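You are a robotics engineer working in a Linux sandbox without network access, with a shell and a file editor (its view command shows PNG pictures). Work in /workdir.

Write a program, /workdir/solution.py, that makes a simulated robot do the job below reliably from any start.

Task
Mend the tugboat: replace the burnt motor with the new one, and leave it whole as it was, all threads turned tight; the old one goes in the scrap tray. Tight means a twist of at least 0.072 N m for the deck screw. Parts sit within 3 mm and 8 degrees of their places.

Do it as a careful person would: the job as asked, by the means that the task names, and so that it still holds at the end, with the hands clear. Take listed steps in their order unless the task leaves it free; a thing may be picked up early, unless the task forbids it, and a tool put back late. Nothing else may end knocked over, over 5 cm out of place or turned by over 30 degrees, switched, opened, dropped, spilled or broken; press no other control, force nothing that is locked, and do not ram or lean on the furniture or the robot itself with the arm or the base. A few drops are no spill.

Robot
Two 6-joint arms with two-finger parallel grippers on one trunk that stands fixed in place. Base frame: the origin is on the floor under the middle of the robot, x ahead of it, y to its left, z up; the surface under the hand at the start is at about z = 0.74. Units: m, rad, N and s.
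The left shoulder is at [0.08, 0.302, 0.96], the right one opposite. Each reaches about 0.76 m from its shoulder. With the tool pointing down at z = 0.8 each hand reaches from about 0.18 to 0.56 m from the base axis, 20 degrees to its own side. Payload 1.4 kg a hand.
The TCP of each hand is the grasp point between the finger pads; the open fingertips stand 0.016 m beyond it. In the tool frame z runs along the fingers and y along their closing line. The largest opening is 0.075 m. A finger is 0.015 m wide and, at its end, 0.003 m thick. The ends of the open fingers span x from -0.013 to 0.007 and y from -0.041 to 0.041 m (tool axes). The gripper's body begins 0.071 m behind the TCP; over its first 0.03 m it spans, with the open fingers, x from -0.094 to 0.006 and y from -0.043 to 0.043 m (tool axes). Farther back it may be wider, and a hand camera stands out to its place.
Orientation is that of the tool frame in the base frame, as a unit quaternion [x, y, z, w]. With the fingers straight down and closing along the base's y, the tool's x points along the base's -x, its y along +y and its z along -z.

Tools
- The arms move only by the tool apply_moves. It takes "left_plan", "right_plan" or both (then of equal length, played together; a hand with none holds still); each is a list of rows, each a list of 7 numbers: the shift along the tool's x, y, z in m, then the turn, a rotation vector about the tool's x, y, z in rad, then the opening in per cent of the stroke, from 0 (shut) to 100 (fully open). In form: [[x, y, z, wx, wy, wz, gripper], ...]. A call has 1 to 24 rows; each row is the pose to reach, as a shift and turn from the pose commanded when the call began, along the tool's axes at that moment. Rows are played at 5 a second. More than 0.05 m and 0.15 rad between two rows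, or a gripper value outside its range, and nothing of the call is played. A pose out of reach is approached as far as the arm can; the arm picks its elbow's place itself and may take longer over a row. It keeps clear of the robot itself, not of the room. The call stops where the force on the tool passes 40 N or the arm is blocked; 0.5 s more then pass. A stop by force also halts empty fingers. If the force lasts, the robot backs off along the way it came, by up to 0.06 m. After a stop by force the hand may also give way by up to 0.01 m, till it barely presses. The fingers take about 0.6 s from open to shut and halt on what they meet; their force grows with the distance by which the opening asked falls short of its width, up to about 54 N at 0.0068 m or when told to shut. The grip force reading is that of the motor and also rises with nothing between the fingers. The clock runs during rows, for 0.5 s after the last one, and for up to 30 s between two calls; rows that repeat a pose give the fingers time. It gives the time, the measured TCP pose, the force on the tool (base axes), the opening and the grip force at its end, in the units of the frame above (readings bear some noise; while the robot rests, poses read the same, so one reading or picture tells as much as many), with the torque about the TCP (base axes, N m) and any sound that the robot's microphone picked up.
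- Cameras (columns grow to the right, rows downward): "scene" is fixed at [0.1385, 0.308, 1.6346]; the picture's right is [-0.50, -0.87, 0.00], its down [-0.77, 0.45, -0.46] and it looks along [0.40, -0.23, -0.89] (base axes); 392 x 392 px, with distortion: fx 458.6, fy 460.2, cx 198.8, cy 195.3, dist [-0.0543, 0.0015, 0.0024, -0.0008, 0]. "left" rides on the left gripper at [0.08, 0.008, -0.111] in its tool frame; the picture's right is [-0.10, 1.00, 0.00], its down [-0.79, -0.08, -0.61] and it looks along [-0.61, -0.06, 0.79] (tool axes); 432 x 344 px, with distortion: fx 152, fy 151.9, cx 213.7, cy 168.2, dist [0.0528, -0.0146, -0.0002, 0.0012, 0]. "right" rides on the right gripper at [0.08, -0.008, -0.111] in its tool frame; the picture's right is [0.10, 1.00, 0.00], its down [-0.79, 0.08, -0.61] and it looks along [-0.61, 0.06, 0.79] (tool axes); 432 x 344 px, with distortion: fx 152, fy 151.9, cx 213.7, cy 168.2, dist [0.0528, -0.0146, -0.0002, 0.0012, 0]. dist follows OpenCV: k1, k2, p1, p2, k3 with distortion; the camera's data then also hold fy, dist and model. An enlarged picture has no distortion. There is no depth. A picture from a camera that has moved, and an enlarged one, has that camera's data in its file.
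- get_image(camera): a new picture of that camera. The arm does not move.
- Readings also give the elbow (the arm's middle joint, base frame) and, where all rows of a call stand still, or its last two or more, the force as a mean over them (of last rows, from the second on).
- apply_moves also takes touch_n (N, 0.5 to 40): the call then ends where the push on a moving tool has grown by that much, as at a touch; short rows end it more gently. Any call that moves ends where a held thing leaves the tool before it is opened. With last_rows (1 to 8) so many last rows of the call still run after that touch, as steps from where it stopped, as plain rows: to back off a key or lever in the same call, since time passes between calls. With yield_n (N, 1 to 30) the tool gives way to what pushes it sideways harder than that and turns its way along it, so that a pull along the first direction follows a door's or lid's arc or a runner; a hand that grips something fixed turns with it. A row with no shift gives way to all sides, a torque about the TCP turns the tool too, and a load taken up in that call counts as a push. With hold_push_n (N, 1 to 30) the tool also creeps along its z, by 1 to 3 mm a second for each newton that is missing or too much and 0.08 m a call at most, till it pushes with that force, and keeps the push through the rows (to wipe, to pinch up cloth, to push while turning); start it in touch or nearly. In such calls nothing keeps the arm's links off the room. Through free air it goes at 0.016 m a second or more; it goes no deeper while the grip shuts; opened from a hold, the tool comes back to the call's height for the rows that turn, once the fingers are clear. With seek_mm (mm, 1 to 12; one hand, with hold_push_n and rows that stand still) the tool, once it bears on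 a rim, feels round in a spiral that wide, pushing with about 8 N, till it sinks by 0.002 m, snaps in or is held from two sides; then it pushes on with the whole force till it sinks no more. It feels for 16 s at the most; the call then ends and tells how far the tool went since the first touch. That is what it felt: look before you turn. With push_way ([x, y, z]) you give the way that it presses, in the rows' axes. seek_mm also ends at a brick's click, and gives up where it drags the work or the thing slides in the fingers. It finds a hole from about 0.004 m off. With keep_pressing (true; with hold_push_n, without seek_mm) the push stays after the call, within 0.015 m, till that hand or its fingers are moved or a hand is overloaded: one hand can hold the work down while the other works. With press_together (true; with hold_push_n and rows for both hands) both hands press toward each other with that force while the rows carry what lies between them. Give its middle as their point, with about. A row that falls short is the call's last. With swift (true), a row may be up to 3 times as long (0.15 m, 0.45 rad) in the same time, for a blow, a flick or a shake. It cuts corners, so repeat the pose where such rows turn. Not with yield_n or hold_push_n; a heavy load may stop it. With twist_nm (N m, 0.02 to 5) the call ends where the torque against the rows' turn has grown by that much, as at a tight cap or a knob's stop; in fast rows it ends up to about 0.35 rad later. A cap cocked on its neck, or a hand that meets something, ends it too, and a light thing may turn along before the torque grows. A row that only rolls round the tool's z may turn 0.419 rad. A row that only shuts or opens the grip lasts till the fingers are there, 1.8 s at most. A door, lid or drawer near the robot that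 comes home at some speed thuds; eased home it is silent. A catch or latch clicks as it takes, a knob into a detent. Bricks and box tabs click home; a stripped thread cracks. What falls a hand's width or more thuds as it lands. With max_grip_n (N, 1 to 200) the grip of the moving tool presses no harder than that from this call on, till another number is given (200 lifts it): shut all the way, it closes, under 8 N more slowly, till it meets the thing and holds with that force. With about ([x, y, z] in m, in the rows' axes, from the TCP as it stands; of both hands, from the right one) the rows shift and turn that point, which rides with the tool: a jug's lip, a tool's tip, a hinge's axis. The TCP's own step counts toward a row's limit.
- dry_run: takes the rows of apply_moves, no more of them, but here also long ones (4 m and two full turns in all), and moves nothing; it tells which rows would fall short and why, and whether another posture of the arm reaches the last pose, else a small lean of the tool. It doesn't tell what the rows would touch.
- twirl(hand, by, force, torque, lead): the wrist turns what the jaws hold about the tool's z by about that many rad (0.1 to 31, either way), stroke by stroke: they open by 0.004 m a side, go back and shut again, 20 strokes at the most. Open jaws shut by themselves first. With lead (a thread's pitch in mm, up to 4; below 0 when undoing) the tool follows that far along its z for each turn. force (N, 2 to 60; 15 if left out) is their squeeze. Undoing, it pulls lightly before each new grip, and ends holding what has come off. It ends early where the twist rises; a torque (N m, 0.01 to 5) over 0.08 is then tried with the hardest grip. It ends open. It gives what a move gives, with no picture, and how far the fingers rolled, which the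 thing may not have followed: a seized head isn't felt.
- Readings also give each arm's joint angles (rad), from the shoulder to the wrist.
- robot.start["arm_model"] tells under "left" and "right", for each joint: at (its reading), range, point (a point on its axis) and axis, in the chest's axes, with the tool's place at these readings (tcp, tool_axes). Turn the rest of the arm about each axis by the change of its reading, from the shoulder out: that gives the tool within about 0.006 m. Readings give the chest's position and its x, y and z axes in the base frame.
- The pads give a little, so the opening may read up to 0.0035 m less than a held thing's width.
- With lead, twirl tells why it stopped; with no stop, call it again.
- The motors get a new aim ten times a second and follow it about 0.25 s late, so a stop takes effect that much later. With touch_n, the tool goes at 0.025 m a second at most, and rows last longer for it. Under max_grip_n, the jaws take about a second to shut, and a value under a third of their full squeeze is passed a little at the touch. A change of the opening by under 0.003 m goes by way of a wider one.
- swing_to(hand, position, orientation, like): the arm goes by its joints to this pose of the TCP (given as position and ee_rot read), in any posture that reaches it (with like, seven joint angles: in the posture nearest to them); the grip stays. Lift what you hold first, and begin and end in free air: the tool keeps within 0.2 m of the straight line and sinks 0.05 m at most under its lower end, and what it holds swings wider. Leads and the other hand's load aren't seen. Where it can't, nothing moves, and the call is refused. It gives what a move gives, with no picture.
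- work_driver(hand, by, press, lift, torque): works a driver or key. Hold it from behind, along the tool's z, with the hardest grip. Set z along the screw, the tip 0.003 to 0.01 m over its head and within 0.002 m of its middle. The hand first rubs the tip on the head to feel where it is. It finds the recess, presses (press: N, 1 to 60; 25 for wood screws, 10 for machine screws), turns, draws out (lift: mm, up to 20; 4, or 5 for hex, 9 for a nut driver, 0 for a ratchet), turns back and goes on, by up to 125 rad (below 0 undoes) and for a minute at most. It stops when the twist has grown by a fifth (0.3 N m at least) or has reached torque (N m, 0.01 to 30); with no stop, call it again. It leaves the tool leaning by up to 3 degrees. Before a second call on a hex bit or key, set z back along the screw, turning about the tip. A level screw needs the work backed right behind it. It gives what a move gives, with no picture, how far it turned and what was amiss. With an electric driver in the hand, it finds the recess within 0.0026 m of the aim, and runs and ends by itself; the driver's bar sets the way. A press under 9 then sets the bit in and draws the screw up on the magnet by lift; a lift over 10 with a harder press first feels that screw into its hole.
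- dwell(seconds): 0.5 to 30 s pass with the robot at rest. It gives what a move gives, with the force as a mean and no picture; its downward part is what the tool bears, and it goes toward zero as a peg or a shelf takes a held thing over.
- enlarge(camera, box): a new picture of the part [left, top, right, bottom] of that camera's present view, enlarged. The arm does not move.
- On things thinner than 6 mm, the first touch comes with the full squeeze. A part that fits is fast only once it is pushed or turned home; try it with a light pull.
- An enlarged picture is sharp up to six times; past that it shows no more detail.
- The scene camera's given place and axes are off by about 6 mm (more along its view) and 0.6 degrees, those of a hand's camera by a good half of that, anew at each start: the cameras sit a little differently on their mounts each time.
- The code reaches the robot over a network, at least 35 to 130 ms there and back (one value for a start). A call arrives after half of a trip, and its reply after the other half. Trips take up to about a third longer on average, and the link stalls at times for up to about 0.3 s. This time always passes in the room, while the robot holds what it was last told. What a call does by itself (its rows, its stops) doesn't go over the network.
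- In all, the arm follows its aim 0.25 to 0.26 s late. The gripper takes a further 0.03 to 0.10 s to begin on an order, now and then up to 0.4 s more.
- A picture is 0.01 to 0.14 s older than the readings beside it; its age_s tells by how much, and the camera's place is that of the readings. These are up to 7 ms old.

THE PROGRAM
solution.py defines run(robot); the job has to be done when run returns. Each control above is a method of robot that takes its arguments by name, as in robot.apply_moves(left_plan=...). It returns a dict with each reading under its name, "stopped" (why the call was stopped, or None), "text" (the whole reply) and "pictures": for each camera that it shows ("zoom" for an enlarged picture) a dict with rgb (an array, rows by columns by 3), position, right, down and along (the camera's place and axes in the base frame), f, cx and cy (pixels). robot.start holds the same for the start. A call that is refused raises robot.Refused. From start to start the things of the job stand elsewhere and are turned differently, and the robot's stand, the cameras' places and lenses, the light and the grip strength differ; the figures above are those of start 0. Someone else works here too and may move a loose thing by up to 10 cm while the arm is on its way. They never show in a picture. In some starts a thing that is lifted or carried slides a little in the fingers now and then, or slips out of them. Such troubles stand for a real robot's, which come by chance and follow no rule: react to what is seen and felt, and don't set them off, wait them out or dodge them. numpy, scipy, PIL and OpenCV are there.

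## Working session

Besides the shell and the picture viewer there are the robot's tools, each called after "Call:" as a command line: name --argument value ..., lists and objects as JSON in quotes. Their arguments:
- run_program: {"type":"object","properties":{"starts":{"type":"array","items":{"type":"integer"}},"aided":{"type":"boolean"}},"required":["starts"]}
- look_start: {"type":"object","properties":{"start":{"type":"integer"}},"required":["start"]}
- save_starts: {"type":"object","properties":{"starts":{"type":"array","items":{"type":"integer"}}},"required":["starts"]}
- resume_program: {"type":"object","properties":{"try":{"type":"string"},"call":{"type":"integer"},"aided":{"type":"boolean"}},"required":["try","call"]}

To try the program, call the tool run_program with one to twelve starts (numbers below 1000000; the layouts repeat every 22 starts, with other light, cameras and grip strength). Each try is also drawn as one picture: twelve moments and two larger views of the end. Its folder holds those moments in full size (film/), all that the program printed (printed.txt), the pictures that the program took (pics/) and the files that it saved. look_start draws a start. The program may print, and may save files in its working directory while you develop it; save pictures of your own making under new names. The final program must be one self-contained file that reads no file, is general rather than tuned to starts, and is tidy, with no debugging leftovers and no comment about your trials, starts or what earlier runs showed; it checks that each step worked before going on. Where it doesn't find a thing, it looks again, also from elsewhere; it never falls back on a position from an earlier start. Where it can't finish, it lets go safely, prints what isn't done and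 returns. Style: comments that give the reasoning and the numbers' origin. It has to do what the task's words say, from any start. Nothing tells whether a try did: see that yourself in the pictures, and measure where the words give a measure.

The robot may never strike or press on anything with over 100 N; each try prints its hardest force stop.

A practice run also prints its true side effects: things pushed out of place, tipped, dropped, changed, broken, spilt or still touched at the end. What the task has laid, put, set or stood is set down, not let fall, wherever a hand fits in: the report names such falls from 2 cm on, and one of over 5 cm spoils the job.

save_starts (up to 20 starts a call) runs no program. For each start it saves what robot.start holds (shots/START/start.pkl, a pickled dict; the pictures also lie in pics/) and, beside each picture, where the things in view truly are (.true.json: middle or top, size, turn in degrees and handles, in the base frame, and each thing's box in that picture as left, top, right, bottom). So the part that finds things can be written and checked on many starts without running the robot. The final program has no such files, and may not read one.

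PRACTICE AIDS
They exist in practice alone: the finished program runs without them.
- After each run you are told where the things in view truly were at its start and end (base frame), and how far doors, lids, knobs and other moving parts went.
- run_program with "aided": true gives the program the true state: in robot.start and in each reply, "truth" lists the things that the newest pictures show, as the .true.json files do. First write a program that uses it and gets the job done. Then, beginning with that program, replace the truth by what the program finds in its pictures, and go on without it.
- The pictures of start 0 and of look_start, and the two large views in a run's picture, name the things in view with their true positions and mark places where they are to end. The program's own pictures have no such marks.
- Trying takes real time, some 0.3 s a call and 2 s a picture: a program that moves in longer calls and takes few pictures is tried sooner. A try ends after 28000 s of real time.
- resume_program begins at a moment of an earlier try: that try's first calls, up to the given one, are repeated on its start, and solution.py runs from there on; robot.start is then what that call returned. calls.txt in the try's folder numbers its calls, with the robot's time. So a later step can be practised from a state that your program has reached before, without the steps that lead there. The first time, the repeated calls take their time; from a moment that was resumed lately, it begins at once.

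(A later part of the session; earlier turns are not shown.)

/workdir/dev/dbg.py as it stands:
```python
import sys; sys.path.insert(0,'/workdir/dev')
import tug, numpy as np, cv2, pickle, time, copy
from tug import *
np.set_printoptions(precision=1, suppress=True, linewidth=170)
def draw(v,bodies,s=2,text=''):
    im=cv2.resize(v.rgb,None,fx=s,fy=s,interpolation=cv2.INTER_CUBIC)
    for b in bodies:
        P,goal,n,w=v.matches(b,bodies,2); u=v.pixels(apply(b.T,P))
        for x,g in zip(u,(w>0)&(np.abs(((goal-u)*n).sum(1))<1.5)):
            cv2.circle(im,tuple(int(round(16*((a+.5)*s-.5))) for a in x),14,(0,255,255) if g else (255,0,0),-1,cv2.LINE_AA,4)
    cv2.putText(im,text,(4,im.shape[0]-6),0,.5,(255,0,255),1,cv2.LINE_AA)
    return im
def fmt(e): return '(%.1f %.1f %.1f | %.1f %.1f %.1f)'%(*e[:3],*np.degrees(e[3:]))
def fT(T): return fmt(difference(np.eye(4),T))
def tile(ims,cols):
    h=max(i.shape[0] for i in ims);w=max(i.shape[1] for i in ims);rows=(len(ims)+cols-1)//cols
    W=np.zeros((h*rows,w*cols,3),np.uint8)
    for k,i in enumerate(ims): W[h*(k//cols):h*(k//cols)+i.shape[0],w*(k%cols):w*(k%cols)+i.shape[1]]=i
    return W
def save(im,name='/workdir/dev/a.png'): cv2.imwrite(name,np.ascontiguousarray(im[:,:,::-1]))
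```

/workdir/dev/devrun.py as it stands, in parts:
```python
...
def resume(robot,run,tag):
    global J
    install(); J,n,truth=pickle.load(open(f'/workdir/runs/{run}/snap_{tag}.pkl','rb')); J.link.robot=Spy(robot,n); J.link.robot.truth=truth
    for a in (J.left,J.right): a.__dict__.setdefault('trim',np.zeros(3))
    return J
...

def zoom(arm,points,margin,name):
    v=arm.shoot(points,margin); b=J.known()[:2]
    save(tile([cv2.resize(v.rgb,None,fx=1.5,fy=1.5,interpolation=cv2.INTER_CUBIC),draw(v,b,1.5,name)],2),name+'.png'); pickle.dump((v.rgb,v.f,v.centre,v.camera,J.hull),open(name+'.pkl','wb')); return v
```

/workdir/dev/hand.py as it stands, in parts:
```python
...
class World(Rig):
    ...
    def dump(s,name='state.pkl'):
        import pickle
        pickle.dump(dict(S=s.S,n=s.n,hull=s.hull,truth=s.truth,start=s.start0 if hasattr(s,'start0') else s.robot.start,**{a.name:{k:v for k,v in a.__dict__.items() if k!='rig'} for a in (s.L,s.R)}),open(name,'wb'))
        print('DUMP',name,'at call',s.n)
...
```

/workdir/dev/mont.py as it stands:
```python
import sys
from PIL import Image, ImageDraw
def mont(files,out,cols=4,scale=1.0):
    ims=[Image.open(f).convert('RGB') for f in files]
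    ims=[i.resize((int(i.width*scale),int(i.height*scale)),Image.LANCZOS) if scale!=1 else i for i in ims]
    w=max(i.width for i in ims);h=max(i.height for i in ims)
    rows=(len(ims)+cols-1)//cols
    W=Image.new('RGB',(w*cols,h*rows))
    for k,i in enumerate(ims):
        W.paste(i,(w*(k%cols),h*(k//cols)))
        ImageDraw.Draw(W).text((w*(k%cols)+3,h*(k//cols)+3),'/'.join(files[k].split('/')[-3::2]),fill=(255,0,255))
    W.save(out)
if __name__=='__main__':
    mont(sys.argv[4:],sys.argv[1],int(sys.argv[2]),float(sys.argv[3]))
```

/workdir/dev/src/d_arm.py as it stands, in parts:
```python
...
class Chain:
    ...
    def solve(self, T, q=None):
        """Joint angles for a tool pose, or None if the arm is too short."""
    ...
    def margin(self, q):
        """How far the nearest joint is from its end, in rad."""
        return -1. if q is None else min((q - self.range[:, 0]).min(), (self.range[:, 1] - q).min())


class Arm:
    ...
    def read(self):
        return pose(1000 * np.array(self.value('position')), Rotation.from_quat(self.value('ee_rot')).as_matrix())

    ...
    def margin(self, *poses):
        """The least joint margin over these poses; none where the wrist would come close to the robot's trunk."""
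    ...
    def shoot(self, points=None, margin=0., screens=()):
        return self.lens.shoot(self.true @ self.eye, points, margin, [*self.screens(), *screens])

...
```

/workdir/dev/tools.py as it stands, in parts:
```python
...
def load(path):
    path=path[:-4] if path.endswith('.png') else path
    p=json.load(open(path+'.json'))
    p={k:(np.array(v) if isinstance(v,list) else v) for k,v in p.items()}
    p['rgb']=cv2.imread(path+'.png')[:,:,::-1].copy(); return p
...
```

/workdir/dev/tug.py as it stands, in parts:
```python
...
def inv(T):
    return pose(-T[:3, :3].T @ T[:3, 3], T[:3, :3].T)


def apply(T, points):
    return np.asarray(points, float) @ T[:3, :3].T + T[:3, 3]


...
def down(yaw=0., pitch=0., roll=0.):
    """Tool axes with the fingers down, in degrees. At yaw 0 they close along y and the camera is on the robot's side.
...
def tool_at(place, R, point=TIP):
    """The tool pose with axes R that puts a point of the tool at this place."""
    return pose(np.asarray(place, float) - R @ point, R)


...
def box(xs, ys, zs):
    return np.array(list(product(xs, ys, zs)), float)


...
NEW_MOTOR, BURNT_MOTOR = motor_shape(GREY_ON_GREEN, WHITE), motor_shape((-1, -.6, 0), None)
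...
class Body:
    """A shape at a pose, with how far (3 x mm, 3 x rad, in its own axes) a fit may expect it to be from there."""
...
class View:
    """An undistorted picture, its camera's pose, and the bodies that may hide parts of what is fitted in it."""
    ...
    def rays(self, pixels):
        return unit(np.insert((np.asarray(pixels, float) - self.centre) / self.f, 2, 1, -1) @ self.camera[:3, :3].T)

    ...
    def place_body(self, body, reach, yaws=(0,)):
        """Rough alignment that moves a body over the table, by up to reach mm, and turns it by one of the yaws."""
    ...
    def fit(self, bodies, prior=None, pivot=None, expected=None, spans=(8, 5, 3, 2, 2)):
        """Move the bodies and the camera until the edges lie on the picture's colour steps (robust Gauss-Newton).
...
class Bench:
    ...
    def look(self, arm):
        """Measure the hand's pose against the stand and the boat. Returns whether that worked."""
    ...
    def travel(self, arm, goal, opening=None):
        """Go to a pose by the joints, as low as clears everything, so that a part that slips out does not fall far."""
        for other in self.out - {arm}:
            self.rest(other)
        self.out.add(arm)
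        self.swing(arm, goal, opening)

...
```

```bash
cd /workdir/runs/031_start6; cut -c1-170 log.txt
```

```text
===== 5 take the clip off
#259 take_off clip ((-2, -31, 50), 62)
#259 .travel left (0.8 28.8 103.6 | -128.0 126.5 -0.2) 35
      v1 69/93 224/265 cam (0.7 0.0 0.7 | 0.0 -0.2 -0.0) body (-0.3 -1.1 0.1 | -0.1 -0.1 0.8)
#261 .hold_boat (-2, -31, 50) 62
      v2 129/137 161/258 cam (-0.4 2.0 2.0 | 0.3 -0.3 0.2) body (0.5 -0.8 0.1 | -0.1 -0.1 0.8)
      v3 117/132 161/245 cam (-0.6 -1.6 -2.3 | -0.3 0.1 0.1) body (0.7 -0.7 0.1 | -0.1 -0.1 0.7)
   #266 move right tip [ -2.  -32.   66.1] off (-0.1 0.1 0.9 | -0.0 -0.6 0.0) F [-0.5 -1.   3.8] M [-0.07, 0.09, 0.07] gap 0.0 ff 45.5
   #267 move right tip [ -2.7 -32.1  59.3] off (-0.8 0.0 -0.9 | 0.0 -0.5 -0.1) F [-5.8 -4.4  3.8] M [-0.09, 0.04, 0.07] gap 0.0 ff 45.2
   #268 move right tip [ -1.3 -32.5  50.1] off (0.5 -0.4 1.8 | 0.4 -0.7 -0.2) F [-9.1 -5.8  5.2] M [-0.06, 0.02, 0.03] gap 0.0 ff 45.6
   #269 press(8,) right tip [ -1.8 -33.8  45.7] off (0.0 -1.7 -4.5 | -0.1 -0.3 -0.4) F [-7.  -3.8  8.8] M [0.07, -0.08, -0.05] gap 0.0 ff 45.6
   #270 press(22, 8) right tip [ -0.1 -27.2  38.2] off (2.1 4.6 -7.8 | 1.0 -0.6 1.2) F [ -9.3 -11.   22.7] M [0.22, -0.32, -0.17] gap 0.0 ff 45.0
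      v4 35/70 183/246 cam (-0.6 -1.9 -0.3 | 0.0 0.0 -0.3) body (1.2 0.1 0.1 | -0.1 -0.1 1.1)
   #273 move left tip [-0.  29.7 59.6] off (-0.5 -0.5 -2.4 | -0.0 0.4 0.3) F [-3.6  0.2 -1.6] M [-0.04, 0.02, -0.01] gap 35.3 ff 0.0
   #274 move left tip [ 1.  30.6 58.6] off (0.5 0.5 1.6 | -0.0 0.2 0.4) F [ 0.3 -1.2  1.1] M [-0.02, 0.06, -0.05] gap 35.3 ff 0.1
   #275 move left tip [ 1.2 29.5 35.3] off (0.6 -0.7 2.2 | -0.1 -0.1 0.5) F [-3.8  0.5  2.4] M [-0.03, 0.05, -0.02] gap 35.3 ff 0.2
   #276 jaws left tip [ 0.6 28.6 33.8] off (-0.0 -1.6 0.7 | -0.0 0.0 0.3) F [10.4 -0.2  3. ] M [-0.01, 0.11, -0.08] gap 26.4 ff 15.8
   #277 press(-4, 0) left tip [ 1.  29.4 35.1] off (0.5 -0.7 1.3 | -0.3 0.1 0.5) F [-9.8  1.2 -5.1] M [-0.08, -0.03, 0.04] gap 26.4 ff 16.2
   #278 ! heard: pop
   #278 press(-8, -4) left tip [ 2.1 28.1 41.7] off (1.5 -2.0 6.7 | -0.4 -0.1 0.4) F [-1.8  0.5 -3.1] M [0.11, -0.07, 0.07] gap 26.4 ff 16.4
   #279 move left tip [ 0.9 28.8 49.6] off (0.3 -1.3 2.5 | -0.4 0.0 0.4) F [ 0.7 -0.3 -3.6] M [-0.05, -0.06, 0.02] gap 26.4 ff 16.5
   #280 move left tip [ 1.2 29.3 70.1] off (0.6 -0.8 1.0 | -0.4 0.2 0.6) F [ 1.3 -0.4 -4.4] M [-0.07, -0.05, 0.0] gap 26.4 ff 16.8
#280 .check_load left
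      v5 73/90 cam (-0.0 0.0 -0.0 | -0.0 -0.0 -0.0) body (-0.5 -0.3 25.9 | 128.2 -126.3 -2.0)
   load (0.1 -0.9 25.9 | -128.2 126.3 2.0)
   T@280 tugboat hull [ 1.  1. 35.] yaw -89.0 tilt 0 [ 8. 63.]
   T@280 motor clip [ 1. 30. 69.] yaw -89.0 tilt 0 [59. 78.]
#281 .release_boat
   #282 press(0, 22) right tip [  1.8 -28.3  48.7] off (3.5 3.5 10.0 | 2.1 -2.7 0.2) F [ 2.3  1.2 -2.2] M [0.07, -0.1, 0.06] gap 0.0 ff 44.9
   #283 move right tip [ -3.4 -32.   50.7] off (-1.4 0.1 -2.3 | 0.3 0.1 -0.3) F [ 5.9  3.9 -6.1] M [0.13, -0.05, 0.04] gap 0.0 ff 45.6
   #284 move right tip [-16.4 -50.4  86.9] off (-1.8 -0.2 -2.7 | 0.2 0.2 -0.0) F [ 9.4  6.9 -3.8] M [-0.03, 0.08, -0.08] gap 0.0 ff 45.3
#284 ..rest right
      v6 53/76 126/165 cam (0.3 1.9 -0.4 | 0.1 0.0 0.2) body (-0.3 -0.7 0.1 | -0.1 -0.1 0.5)
#286 park left
#286 .travel left (-93.9 -40.9 60.9 | -128.2 126.3 2.0)
      v7 71/85 78/107 cam (0.0 1.5 0.3 | 0.2 -0.1 0.1) body (-0.1 -0.4 0.1 | -0.1 -0.1 0.7)
#289 .travel left (-129.9 -40.9 60.9 | -128.2 126.3 2.0)
      v8 78/92 115/170 cam (-0.9 1.1 -0.7 | 0.3 0.0 -0.1) body (0.3 -0.4 0.0 | -0.1 -0.1 0.6)
   #293 move left tip [-117.6  -40.1   45.9] off (0.5 0.6 0.5 | -0.1 -0.1 0.2) F [-8.3  2.7  1.9] M [0.05, -0.07, 0.05] gap 26.4 ff 16.1
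#293 .lay_down left (-118.0 -40.0 -0.0 | 0.0 0.0 0.0)
   #294 move left tip [-119.4  -40.2   17.2] off (-1.2 0.5 -1.2 | 0.0 0.1 -0.0) F [-7.1  2.7  2.4] M [0.1, 0.04, 0.0] gap 26.4 ff 16.8
   #295 move left tip [-118.4  -41.1   10.7] off (-0.2 -0.4 0.3 | 0.0 0.1 -0.1) F [-0.1 -0.3  2.4] M [0.07, -0.02, 0.07] gap 26.4 ff 16.4
   #296 press(5, 5) left tip [-119.5  -39.9    9.7] off (-1.3 0.7 -1.0 | 0.2 0.2 -0.0) F [ 4.2 -1.2  2.9] M [0.06, -0.01, 0.03] gap 26.4 ff 16.2
   #297 press(5, 5) left tip [-119.4  -39.8    9.6] off (-1.2 0.8 -0.2 | 0.2 0.1 -0.0) F [-4.   1.8  3.6] M [0.01, -0.14, 0.01] gap 26.4 ff 16.3
   #298 jaws left tip [-119.1  -39.8   10.1] off (-0.9 0.8 0.3 | 0.1 0.2 0.1) F [ 0.4 -0.5  0.1] M [-0.01, -0.02, 0.0] gap 35.6 ff 0.1
   #299 move left tip [-117.9  -41.9   20.1] off (0.3 -1.3 0.4 | 0.0 0.2 -0.2) F [ 1.5  0.2 -3.8] M [0.02, -0.07, 0.01] gap 35.6 ff 0.1
   #300 move left tip [-117.9  -40.7   49.8] off (0.2 0.0 0.1 | -0.2 -0.3 -0.1) F [ 0.7 -0.4 -4.7] M [0.03, -0.06, 0.03] gap 35.6 ff 0.1
SNAP 5 at call 300 pics 10 clock 630.1
   T@299 tugboat hull [-1. -1. 35.] yaw -89.0 tilt 0 [ 8. 63.]
   T@299 boat deck [-71. 197.  21.] yaw -91.0 tilt 0 [ 0. 42.]
   T@299 new motor [-84. -88.   8.] yaw -73.0 tilt 0 [ 0. 15.]
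   T@299 scrap tray [ -10. -248.   12.] yaw -87.0 tilt 0 [ 0. 25.]
   T@299 wheelhouse [-96.  44.  16.] yaw -90.0 tilt 0 [ 0. 33.]
   T@299 deck screw [-77. 161.   5.] yaw 29.0 tilt 0 [ 0. 11.]
   T@299 deck screw [-62. 267.   6.] yaw 32.0 tilt 0 [ 0. 11.]
   T@299 burnt motor [ 0. 33. 32.] yaw 91.0 tilt 0 [24. 39.]
   T@299 motor clip [-119.  -41.    9.] yaw -90.0 tilt 0 [ 0. 18.]
===== 6 take the burnt motor out
#300 take_off burnt motor
#300 .travel left (0.0 27.7 98.0 | 127.9 -126.6 0.2) 32
      v9 64/85 137/178 cam (0.4 0.7 0.8 | -0.0 -0.1 0.1) body (-0.4 -0.7 0.0 | -0.1 -0.1 0.3)
      v10 53/71 132/171 cam (0.3 -0.7 -0.2 | -0.1 -0.0 0.0) body (-0.4 -0.1 0.0 | -0.1 -0.1 0.4)
   #305 move left tip [-0.8 28.1 56.1] off (-0.1 0.3 -0.4 | -0.3 0.1 0.1) F [-0.3 -0.1  1.9] M [0.01, 0.08, 0.05] gap 32.3 ff 0.1
   #306 move left tip [-0.5 28.6 51.5] off (0.2 0.8 0.0 | -0.3 0.1 0.1) F [-0.3 -0.4  2.5] M [0.04, 0.06, 0.01] gap 32.3 ff 0.1
   #307 move left tip [-1.2 26.9 26.1] off (-0.6 -1.0 -1.4 | -0.3 0.1 -0.1) F [ 0.6 -0.4  2.8] M [0.02, 0.1, 0.02] gap 32.3 ff 0.0
   #308 jaws left tip [-0.3 26.8 26.2] off (0.3 -1.1 -1.3 | -0.1 -0.0 -0.2) F [2.  1.1 3.2] M [-0.06, 0.04, 0.04] gap 19.1 ff 21.7
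   #309 move left tip [-1.  27.1 42.5] off (-0.4 -0.8 1.1 | -0.1 0.0 -0.3) F [ 0.3 -0.3 -3.3] M [0.01, -0.06, 0.0] gap 19.1 ff 21.7
   #310 move left tip [ 0.1 28.3 63.5] off (0.7 0.5 0.0 | -0.2 0.1 -0.1) F [-1.3  0.  -3.1] M [0.0, -0.05, 0.01] gap 19.1 ff 21.4
#310 .check_load left
      v11 40/64 cam (0.0 0.0 -0.0 | -0.0 0.0 -0.0) body (-2.6 -0.3 11.8 | 126.9 -127.6 -0.3)
   load (-0.3 -2.6 11.8 | -126.9 127.6 0.3)
   T@310 tugboat hull [ 0. -1. 35.] yaw -90.0 tilt 0 [ 8. 63.]
   T@310 burnt motor [ 0. 32. 68.] yaw 91.0 tilt 2 [60. 76.]
      v12 58/79 70/86 cam (-0.3 -1.1 -0.4 | -0.0 0.0 -0.2) body (-0.0 0.3 0.0 | -0.1 -0.1 0.2)
#312 park left
#312 .travel left (-178.3 41.4 54.3 | -126.9 127.6 0.3)
      v13 72/79 60/60 cam (1.2 0.1 0.4 | -0.1 -0.2 0.2) body (0.9 -0.4 0.0 | -0.1 -0.0 -0.0)
   #316 move left tip [-178.4   41.4   37.9] off (0.1 -0.0 -0.9 | 0.1 0.4 0.4) F [-4.8  1.1  1.1] M [-0.04, -0.01, 0.06] gap 19.1 ff 21.2
#316 .lay_down left (-178.0 44.0 7.5 | 0.0 0.0 0.0)
   #317 move left tip [-179.5   41.7   11.6] off (-1.1 0.3 -0.2 | 0.2 -0.0 0.4) F [-0.5  0.4  2.7] M [-0.05, 0.09, 0.04] gap 19.1 ff 21.1
   #318 move left tip [-178.    41.7    3.5] off (0.4 0.3 -0.3 | 0.2 0.1 0.3) F [-2.1  0.5  2.7] M [-0.02, 0.06, 0.09] gap 19.1 ff 21.0
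   #319 press(5, 5) left tip [-178.3   41.8    3.4] off (0.1 0.3 -0.1 | 0.3 0.1 0.2) F [1.1 0.1 0.7] M [-0.05, 0.05, 0.08] gap 19.1 ff 20.6
   #320 jaws left tip [-178.8   41.7    3.1] off (-0.4 0.2 -0.4 | 0.3 0.2 0.1) F [-3.6  0.6  1.8] M [-0.03, 0.0, 0.03] gap 32.0 ff 0.1
   #321 move left tip [-176.7   41.8   14.7] off (1.6 0.4 1.2 | 0.2 -0.3 0.3) F [ 0.4  0.  -3.6] M [-0.04, -0.05, 0.03] gap 32.0 ff 0.1
   #322 move left tip [-176.    43.2   44.1] off (2.3 1.7 0.6 | 0.2 -0.3 0.3) F [ 2.1 -1.1 -2.7] M [-0.03, -0.08, 0.06] gap 32.0 ff 0.0
SNAP 6 at call 322 pics 16 clock 659.5
   T@321 tugboat hull [ 0. -1. 35.] yaw -90.0 tilt 0 [ 8. 63.]
   T@321 boat deck [-71. 197.  21.] yaw -91.0 tilt 0 [ 0. 42.]
   T@321 new motor [-84. -88.   8.] yaw -73.0 tilt 0 [ 0. 15.]
   T@321 scrap tray [ -10. -248.   12.] yaw -87.0 tilt 0 [ 0. 25.]
   T@321 wheelhouse [-96.  44.  16.] yaw -90.0 tilt 0 [ 0. 33.]
   T@321 deck screw [-77. 161.   5.] yaw 29.0 tilt 0 [ 0. 11.]
   T@321 deck screw [-62. 267.   6.] yaw 32.0 tilt 0 [ 0. 11.]
   T@321 burnt motor [-181.   47.    8.] yaw 91.0 tilt 0 [ 0. 15.]
   T@321 motor clip [-119.  -41.    9.] yaw -90.0 tilt 0 [ 0. 18.]
```

```bash
cd /workdir; python3 - <<'EOF'
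s=open('/workdir/dev/devrun.py').read()
a=s.index('def zoom(')
s=s[:a]+'''def zoom(arm,points,margin,name,b=None,k=1.5):
    v=arm.shoot(points,margin); im=cv2.resize(v.rgb,None,fx=k,fy=k,interpolation=cv2.INTER_CUBIC)
    save(tile([im,draw(v,b,k,name)],2) if b else im,name+'.png'); pickle.dump((v.rgb,v.f,v.centre,v.camera,J.hull,arm.true),open(name+'.pkl','wb')); return v
'''
open('/workdir/dev/devrun.py','w').write(s)
EOF
cat > solution.py <<'EOF'
import sys; sys.path.insert(0,'/workdir/dev')
import devrun as D
from dbg import *
def run(robot):
    J=D.resume(robot,'031_start6',6); a=J.left
    P=box((-18,18),(5,62),(20,36))
    for k,(place,ax) in enumerate((((25,30,62),(0,-20)),((0,45,62),(90,0)),((0,15,62),(-90,15)),((10,35,62),(45,0)))):
        try: J.travel(a,tool_at(place,down(*ax)),75)
        except Failed as e: print(e); continue
        J.look(a); D.zoom(a,P,0,f'z{k}')
    M=J.loose['new motor']
    for k,ax in enumerate(((90,0),(-90,0),(180,0),(0,0))):
        T=M@tool_at((0,4,25),down(*ax))
        if a.margin(T)<.05: continue
        J.travel(a,T,75); J.look(a); b=Body(NEW_MOTOR,M,(8,8,3,.01,.01,.2))
        v=a.shoot(apply(M,NEW_MOTOR.corners),12); v.place_body(b,10,(-8,0,8)); v.fit([b])
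        D.zoom(a,apply(b.T,NEW_MOTOR.corners),4,f'm{k}',[b])
EOF
```

```text
(no output)
```

Call:
resume_program --try "031_start6" --call 322 --aided true

```text
start 6: the program ran to its end; ended at 674 s after 7 calls; force stops 0; side effects: none; picture: runs/032_start6/film.png
truly, at the start (base frame, m): tugboat hull middle [0.565, 0.176, 0.775], turned -90.0 degrees; new motor middle [0.481, 0.088, 0.748], turned -73.0 degrees; boat deck middle [0.565, 0.176, 0.805], turned -90.0 degrees; wheelhouse middle [0.565, 0.154, 0.808], turned -90.0 degrees; scrap tray top [0.555, -0.072, 0.744], turned -87.0 degrees; cross screwdriver middle [0.423, -0.049, 0.755], turned -110.0 degrees; scrap tray middle [0.555, -0.072, 0.752], turned -87.0 degrees
truly, at the end (base frame, m): tugboat hull middle [0.565, 0.175, 0.775], turned -90.0 degrees; new motor middle [0.481, 0.088, 0.748], turned -73.0 degrees; boat deck middle [0.494, 0.373, 0.761], turned -91.0 degrees; blue cell middle [0.581, 0.157, 0.769], turned -90.0 degrees; motor clip middle [0.446, 0.135, 0.749], turned -90.0 degrees; deck screw middle [0.503, 0.443, 0.746], turned 32.0 degrees; deck screw middle [0.488, 0.337, 0.745], turned 29.0 degrees; wheelhouse middle [0.469, 0.22, 0.756], turned -90.0 degrees; burnt motor middle [0.384, 0.223, 0.748], turned 91.0 degrees; scrap tray top [0.555, -0.072, 0.744], turned -87.0 degrees; screw tray middle [0.675, 0.38, 0.746], turned -90.0 degrees; scrap tray middle [0.555, -0.072, 0.752], turned -87.0 degrees; tugboat leaflet middle [0.853, 0.229, 0.873], turned -96.0 degrees; cross screwdriver middle [0.423, -0.049, 0.755], turned -110.0 degrees
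```

```bash
cd /workdir/runs/032_start6; cut -c1-170 log.txt; python3 ../../dev/mont.py /workdir/dev/a.png 2 1 z?.png; python3 ../../dev/mont.py /workdir/dev/m0.png 1 .8 m?.png
```

```text
#322 travel left (30.3 30.0 76.6 | -0.0 -160.0 -0.0) 75
the left arm does not reach
#322 travel left (0.0 45.0 77.5 | 127.3 -127.3 -0.0) 75
      v1 79/121 97/111 cam (-2.7 -0.9 -2.3 | -0.0 0.6 -0.1) body (0.1 -0.5 -0.0 | -0.1 -0.1 0.1)
#325 travel left (-0.0 19.0 77.0 | 119.3 119.3 -15.7) 75
      v2 79/106 123/128 cam (2.3 1.3 1.4 | -0.0 -0.5 -0.0) body (-0.3 -0.9 -0.0 | -0.1 -0.1 -0.0)
#329 travel left (10.0 35.0 77.5 | 68.9 -166.3 -0.0) 75
the left arm does not reachTraceback (most recent call last):
  File "/workdir/runs/032_start6/../../dev/mont.py", line 14, in <module>
    mont(sys.argv[4:],sys.argv[1],int(sys.argv[2]),float(sys.argv[3]))
    ~~~~^^^^^^^^^^^^^^^^^^^^^^^^^^^^^^^^^^^^^^^^^^^^^^^^^^^^^^^^^^^^^^
  File "/workdir/runs/032_start6/../../dev/mont.py", line 4, in mont
    ims=[Image.open(f).convert('RGB') for f in files]
         ~~~~~~~~~~^^^
    fp = builtins.open(filename, "rb")
FileNotFoundError: [Errno 2] No such file or directory: 'm?.png'
```

View /workdir/dev/a.png

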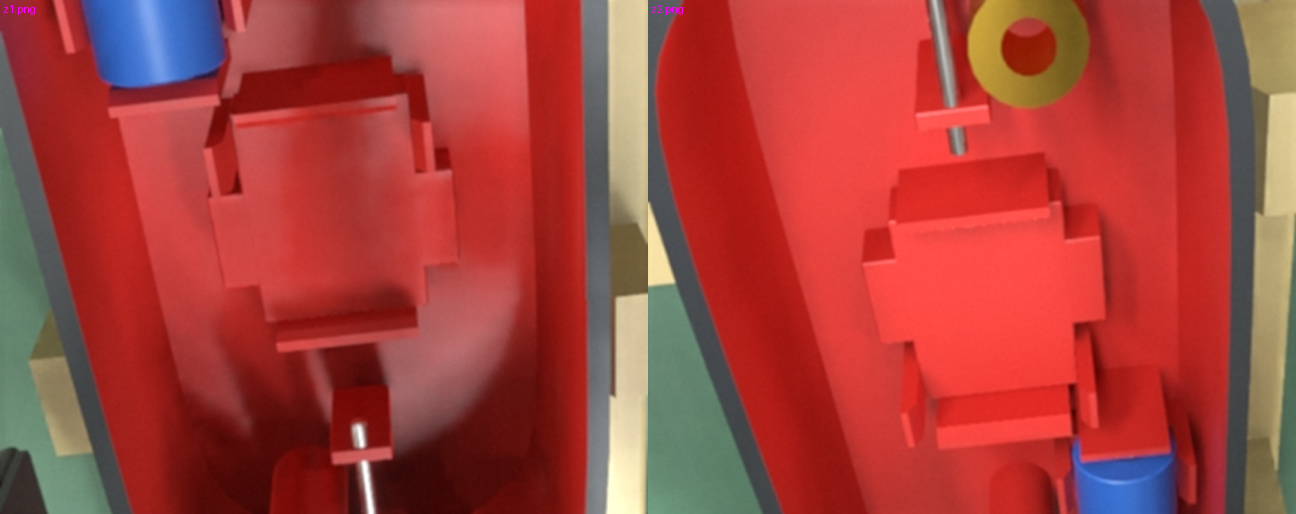

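View /workdir/dev/m0.png

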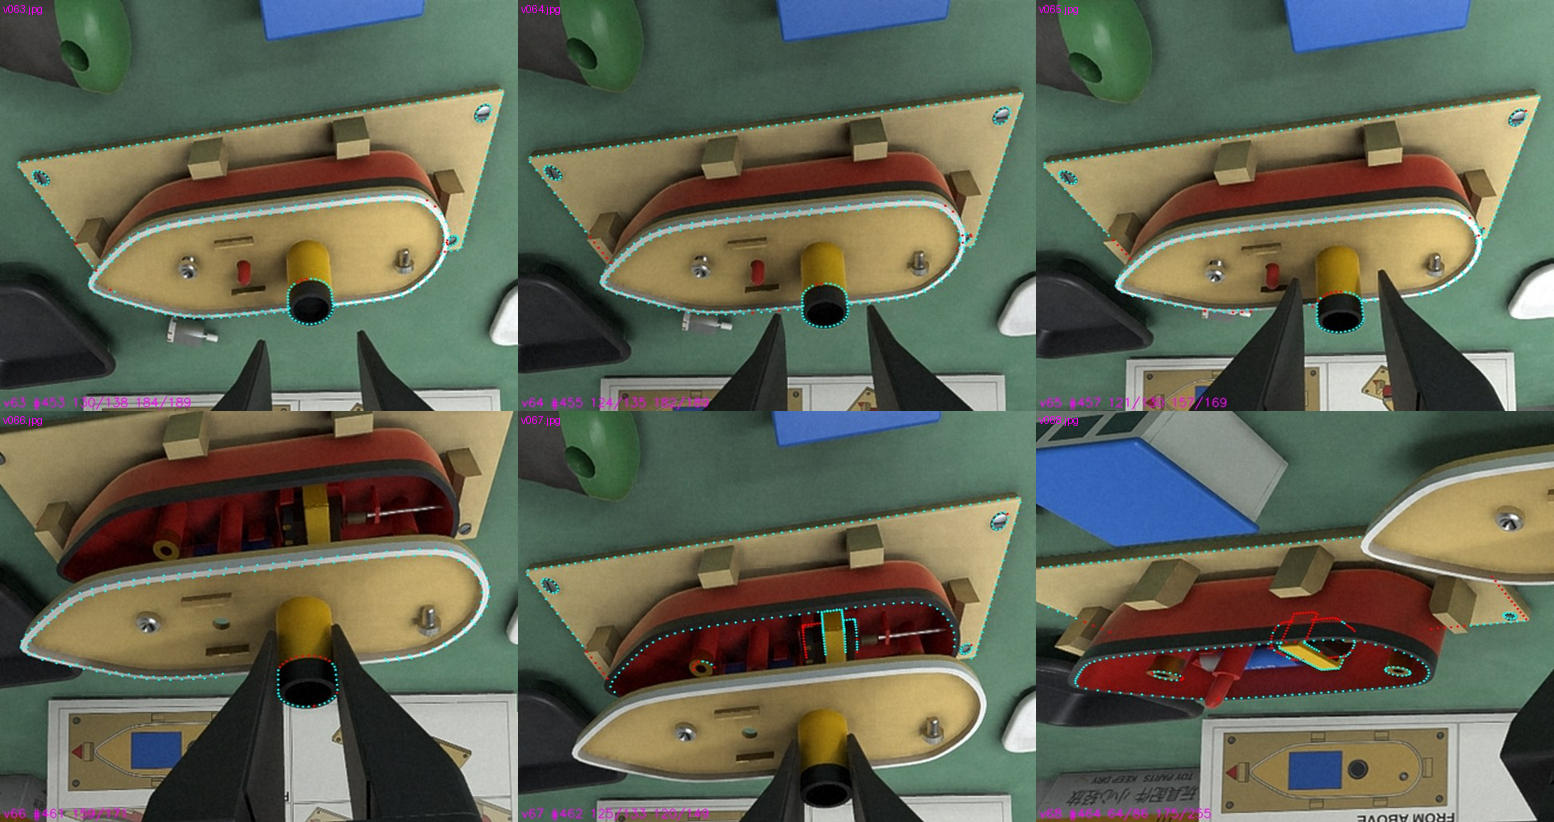

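```bash
cd /workdir/dev; cat > t.py <<'EOF'
from dbg import *
V=[]
for k in (1,2):
    rgb,f,c,cam,hull,_=pickle.load(open(f'/workdir/runs/032_start6/z{k}.pkl','rb'))
    V.append(View(dict(rgb=rgb,f=f,cx=c[0],cy=c[1]),inv(hull)@cam))
def tri(a,b):
    A=np.zeros((3,3));y=np.zeros(3);R=[]
    for v,u in zip(V,(a,np.array(b)-(648,0))):
        r=v.rays((np.array(u)+.5)/1.5-.5); P=np.eye(3)-np.outer(r,r); A+=P; y+=P@v.camera[:3,3]; R.append((P,v.camera[:3,3]))
    x=np.linalg.solve(A,y); return x,np.linalg.norm(R[0][0]@(x-R[0][1]))
for n,a,b in (('fore top +x',(235,120),(1071,428)),('fore top -x',(396,100),(938,440)),('aft top +x',(279,346),(1048,211)),('aft top -x',(417,322),(896,226)),
  ('tab+x fore',(208,150),(1093,425)),('tab+x aft',(216,195),(1088,370)),('tab-x fore',(424,122),(906,443)),('tab-x aft',(430,171),(904,390)),
  ('ear+x aft',(225,287),(1099,237)),('ear-x aft',(458,261),(864,264)),('ear+x fore',(210,198),(1105,319)),('ear-x fore',(451,168),(882,341)),('shaft end',(359,425),(960,150)),('bed aft-x',(427,302),(892,235))):
    x,e=tri(a,b); print(n,x,'%.1f'%e)
ims=[cv2.resize(v.rgb,None,fx=3,fy=3,interpolation=cv2.INTER_CUBIC).astype(float) for v in V]
ims=[np.clip((i[...,0]-60)*1.4+(i[...,1]-30)*1.0-40,0,255).astype('u1') for i in ims]
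cv2.imwrite('a.png',np.hstack([ims[0][60:960,350:1000],ims[1][60:960,380:1030]]))
EOF
python3 t.py
```

```text
fore top +x [ 8.7 13.1 31.1] 0.9
fore top -x [-9.6 13.1 30.8] 0.9
aft top +x [ 8.4 43.  28. ] 1.0
aft top -x [-9.7 42.5 26.8] 1.2
tab+x fore [11.8 15.3 33.6] 1.1
tab+x aft [12.  21.7 30.4] 1.4
tab-x fore [-13.   15.2  33.4] 1.4
tab-x aft [-12.7  21.7  30.6] 0.9
ear+x aft [14.5 36.2 23.5] 1.1
ear-x aft [-15.4  36.1  23.7] 0.9
ear+x fore [14.4 24.4 23.6] 0.9
ear-x fore [-15.4  24.3  23.2] 0.9
shaft end [-0.6 53.6 32. ] 0.9
bed aft-x [-10.9  40.5  25.3] 0.9
```

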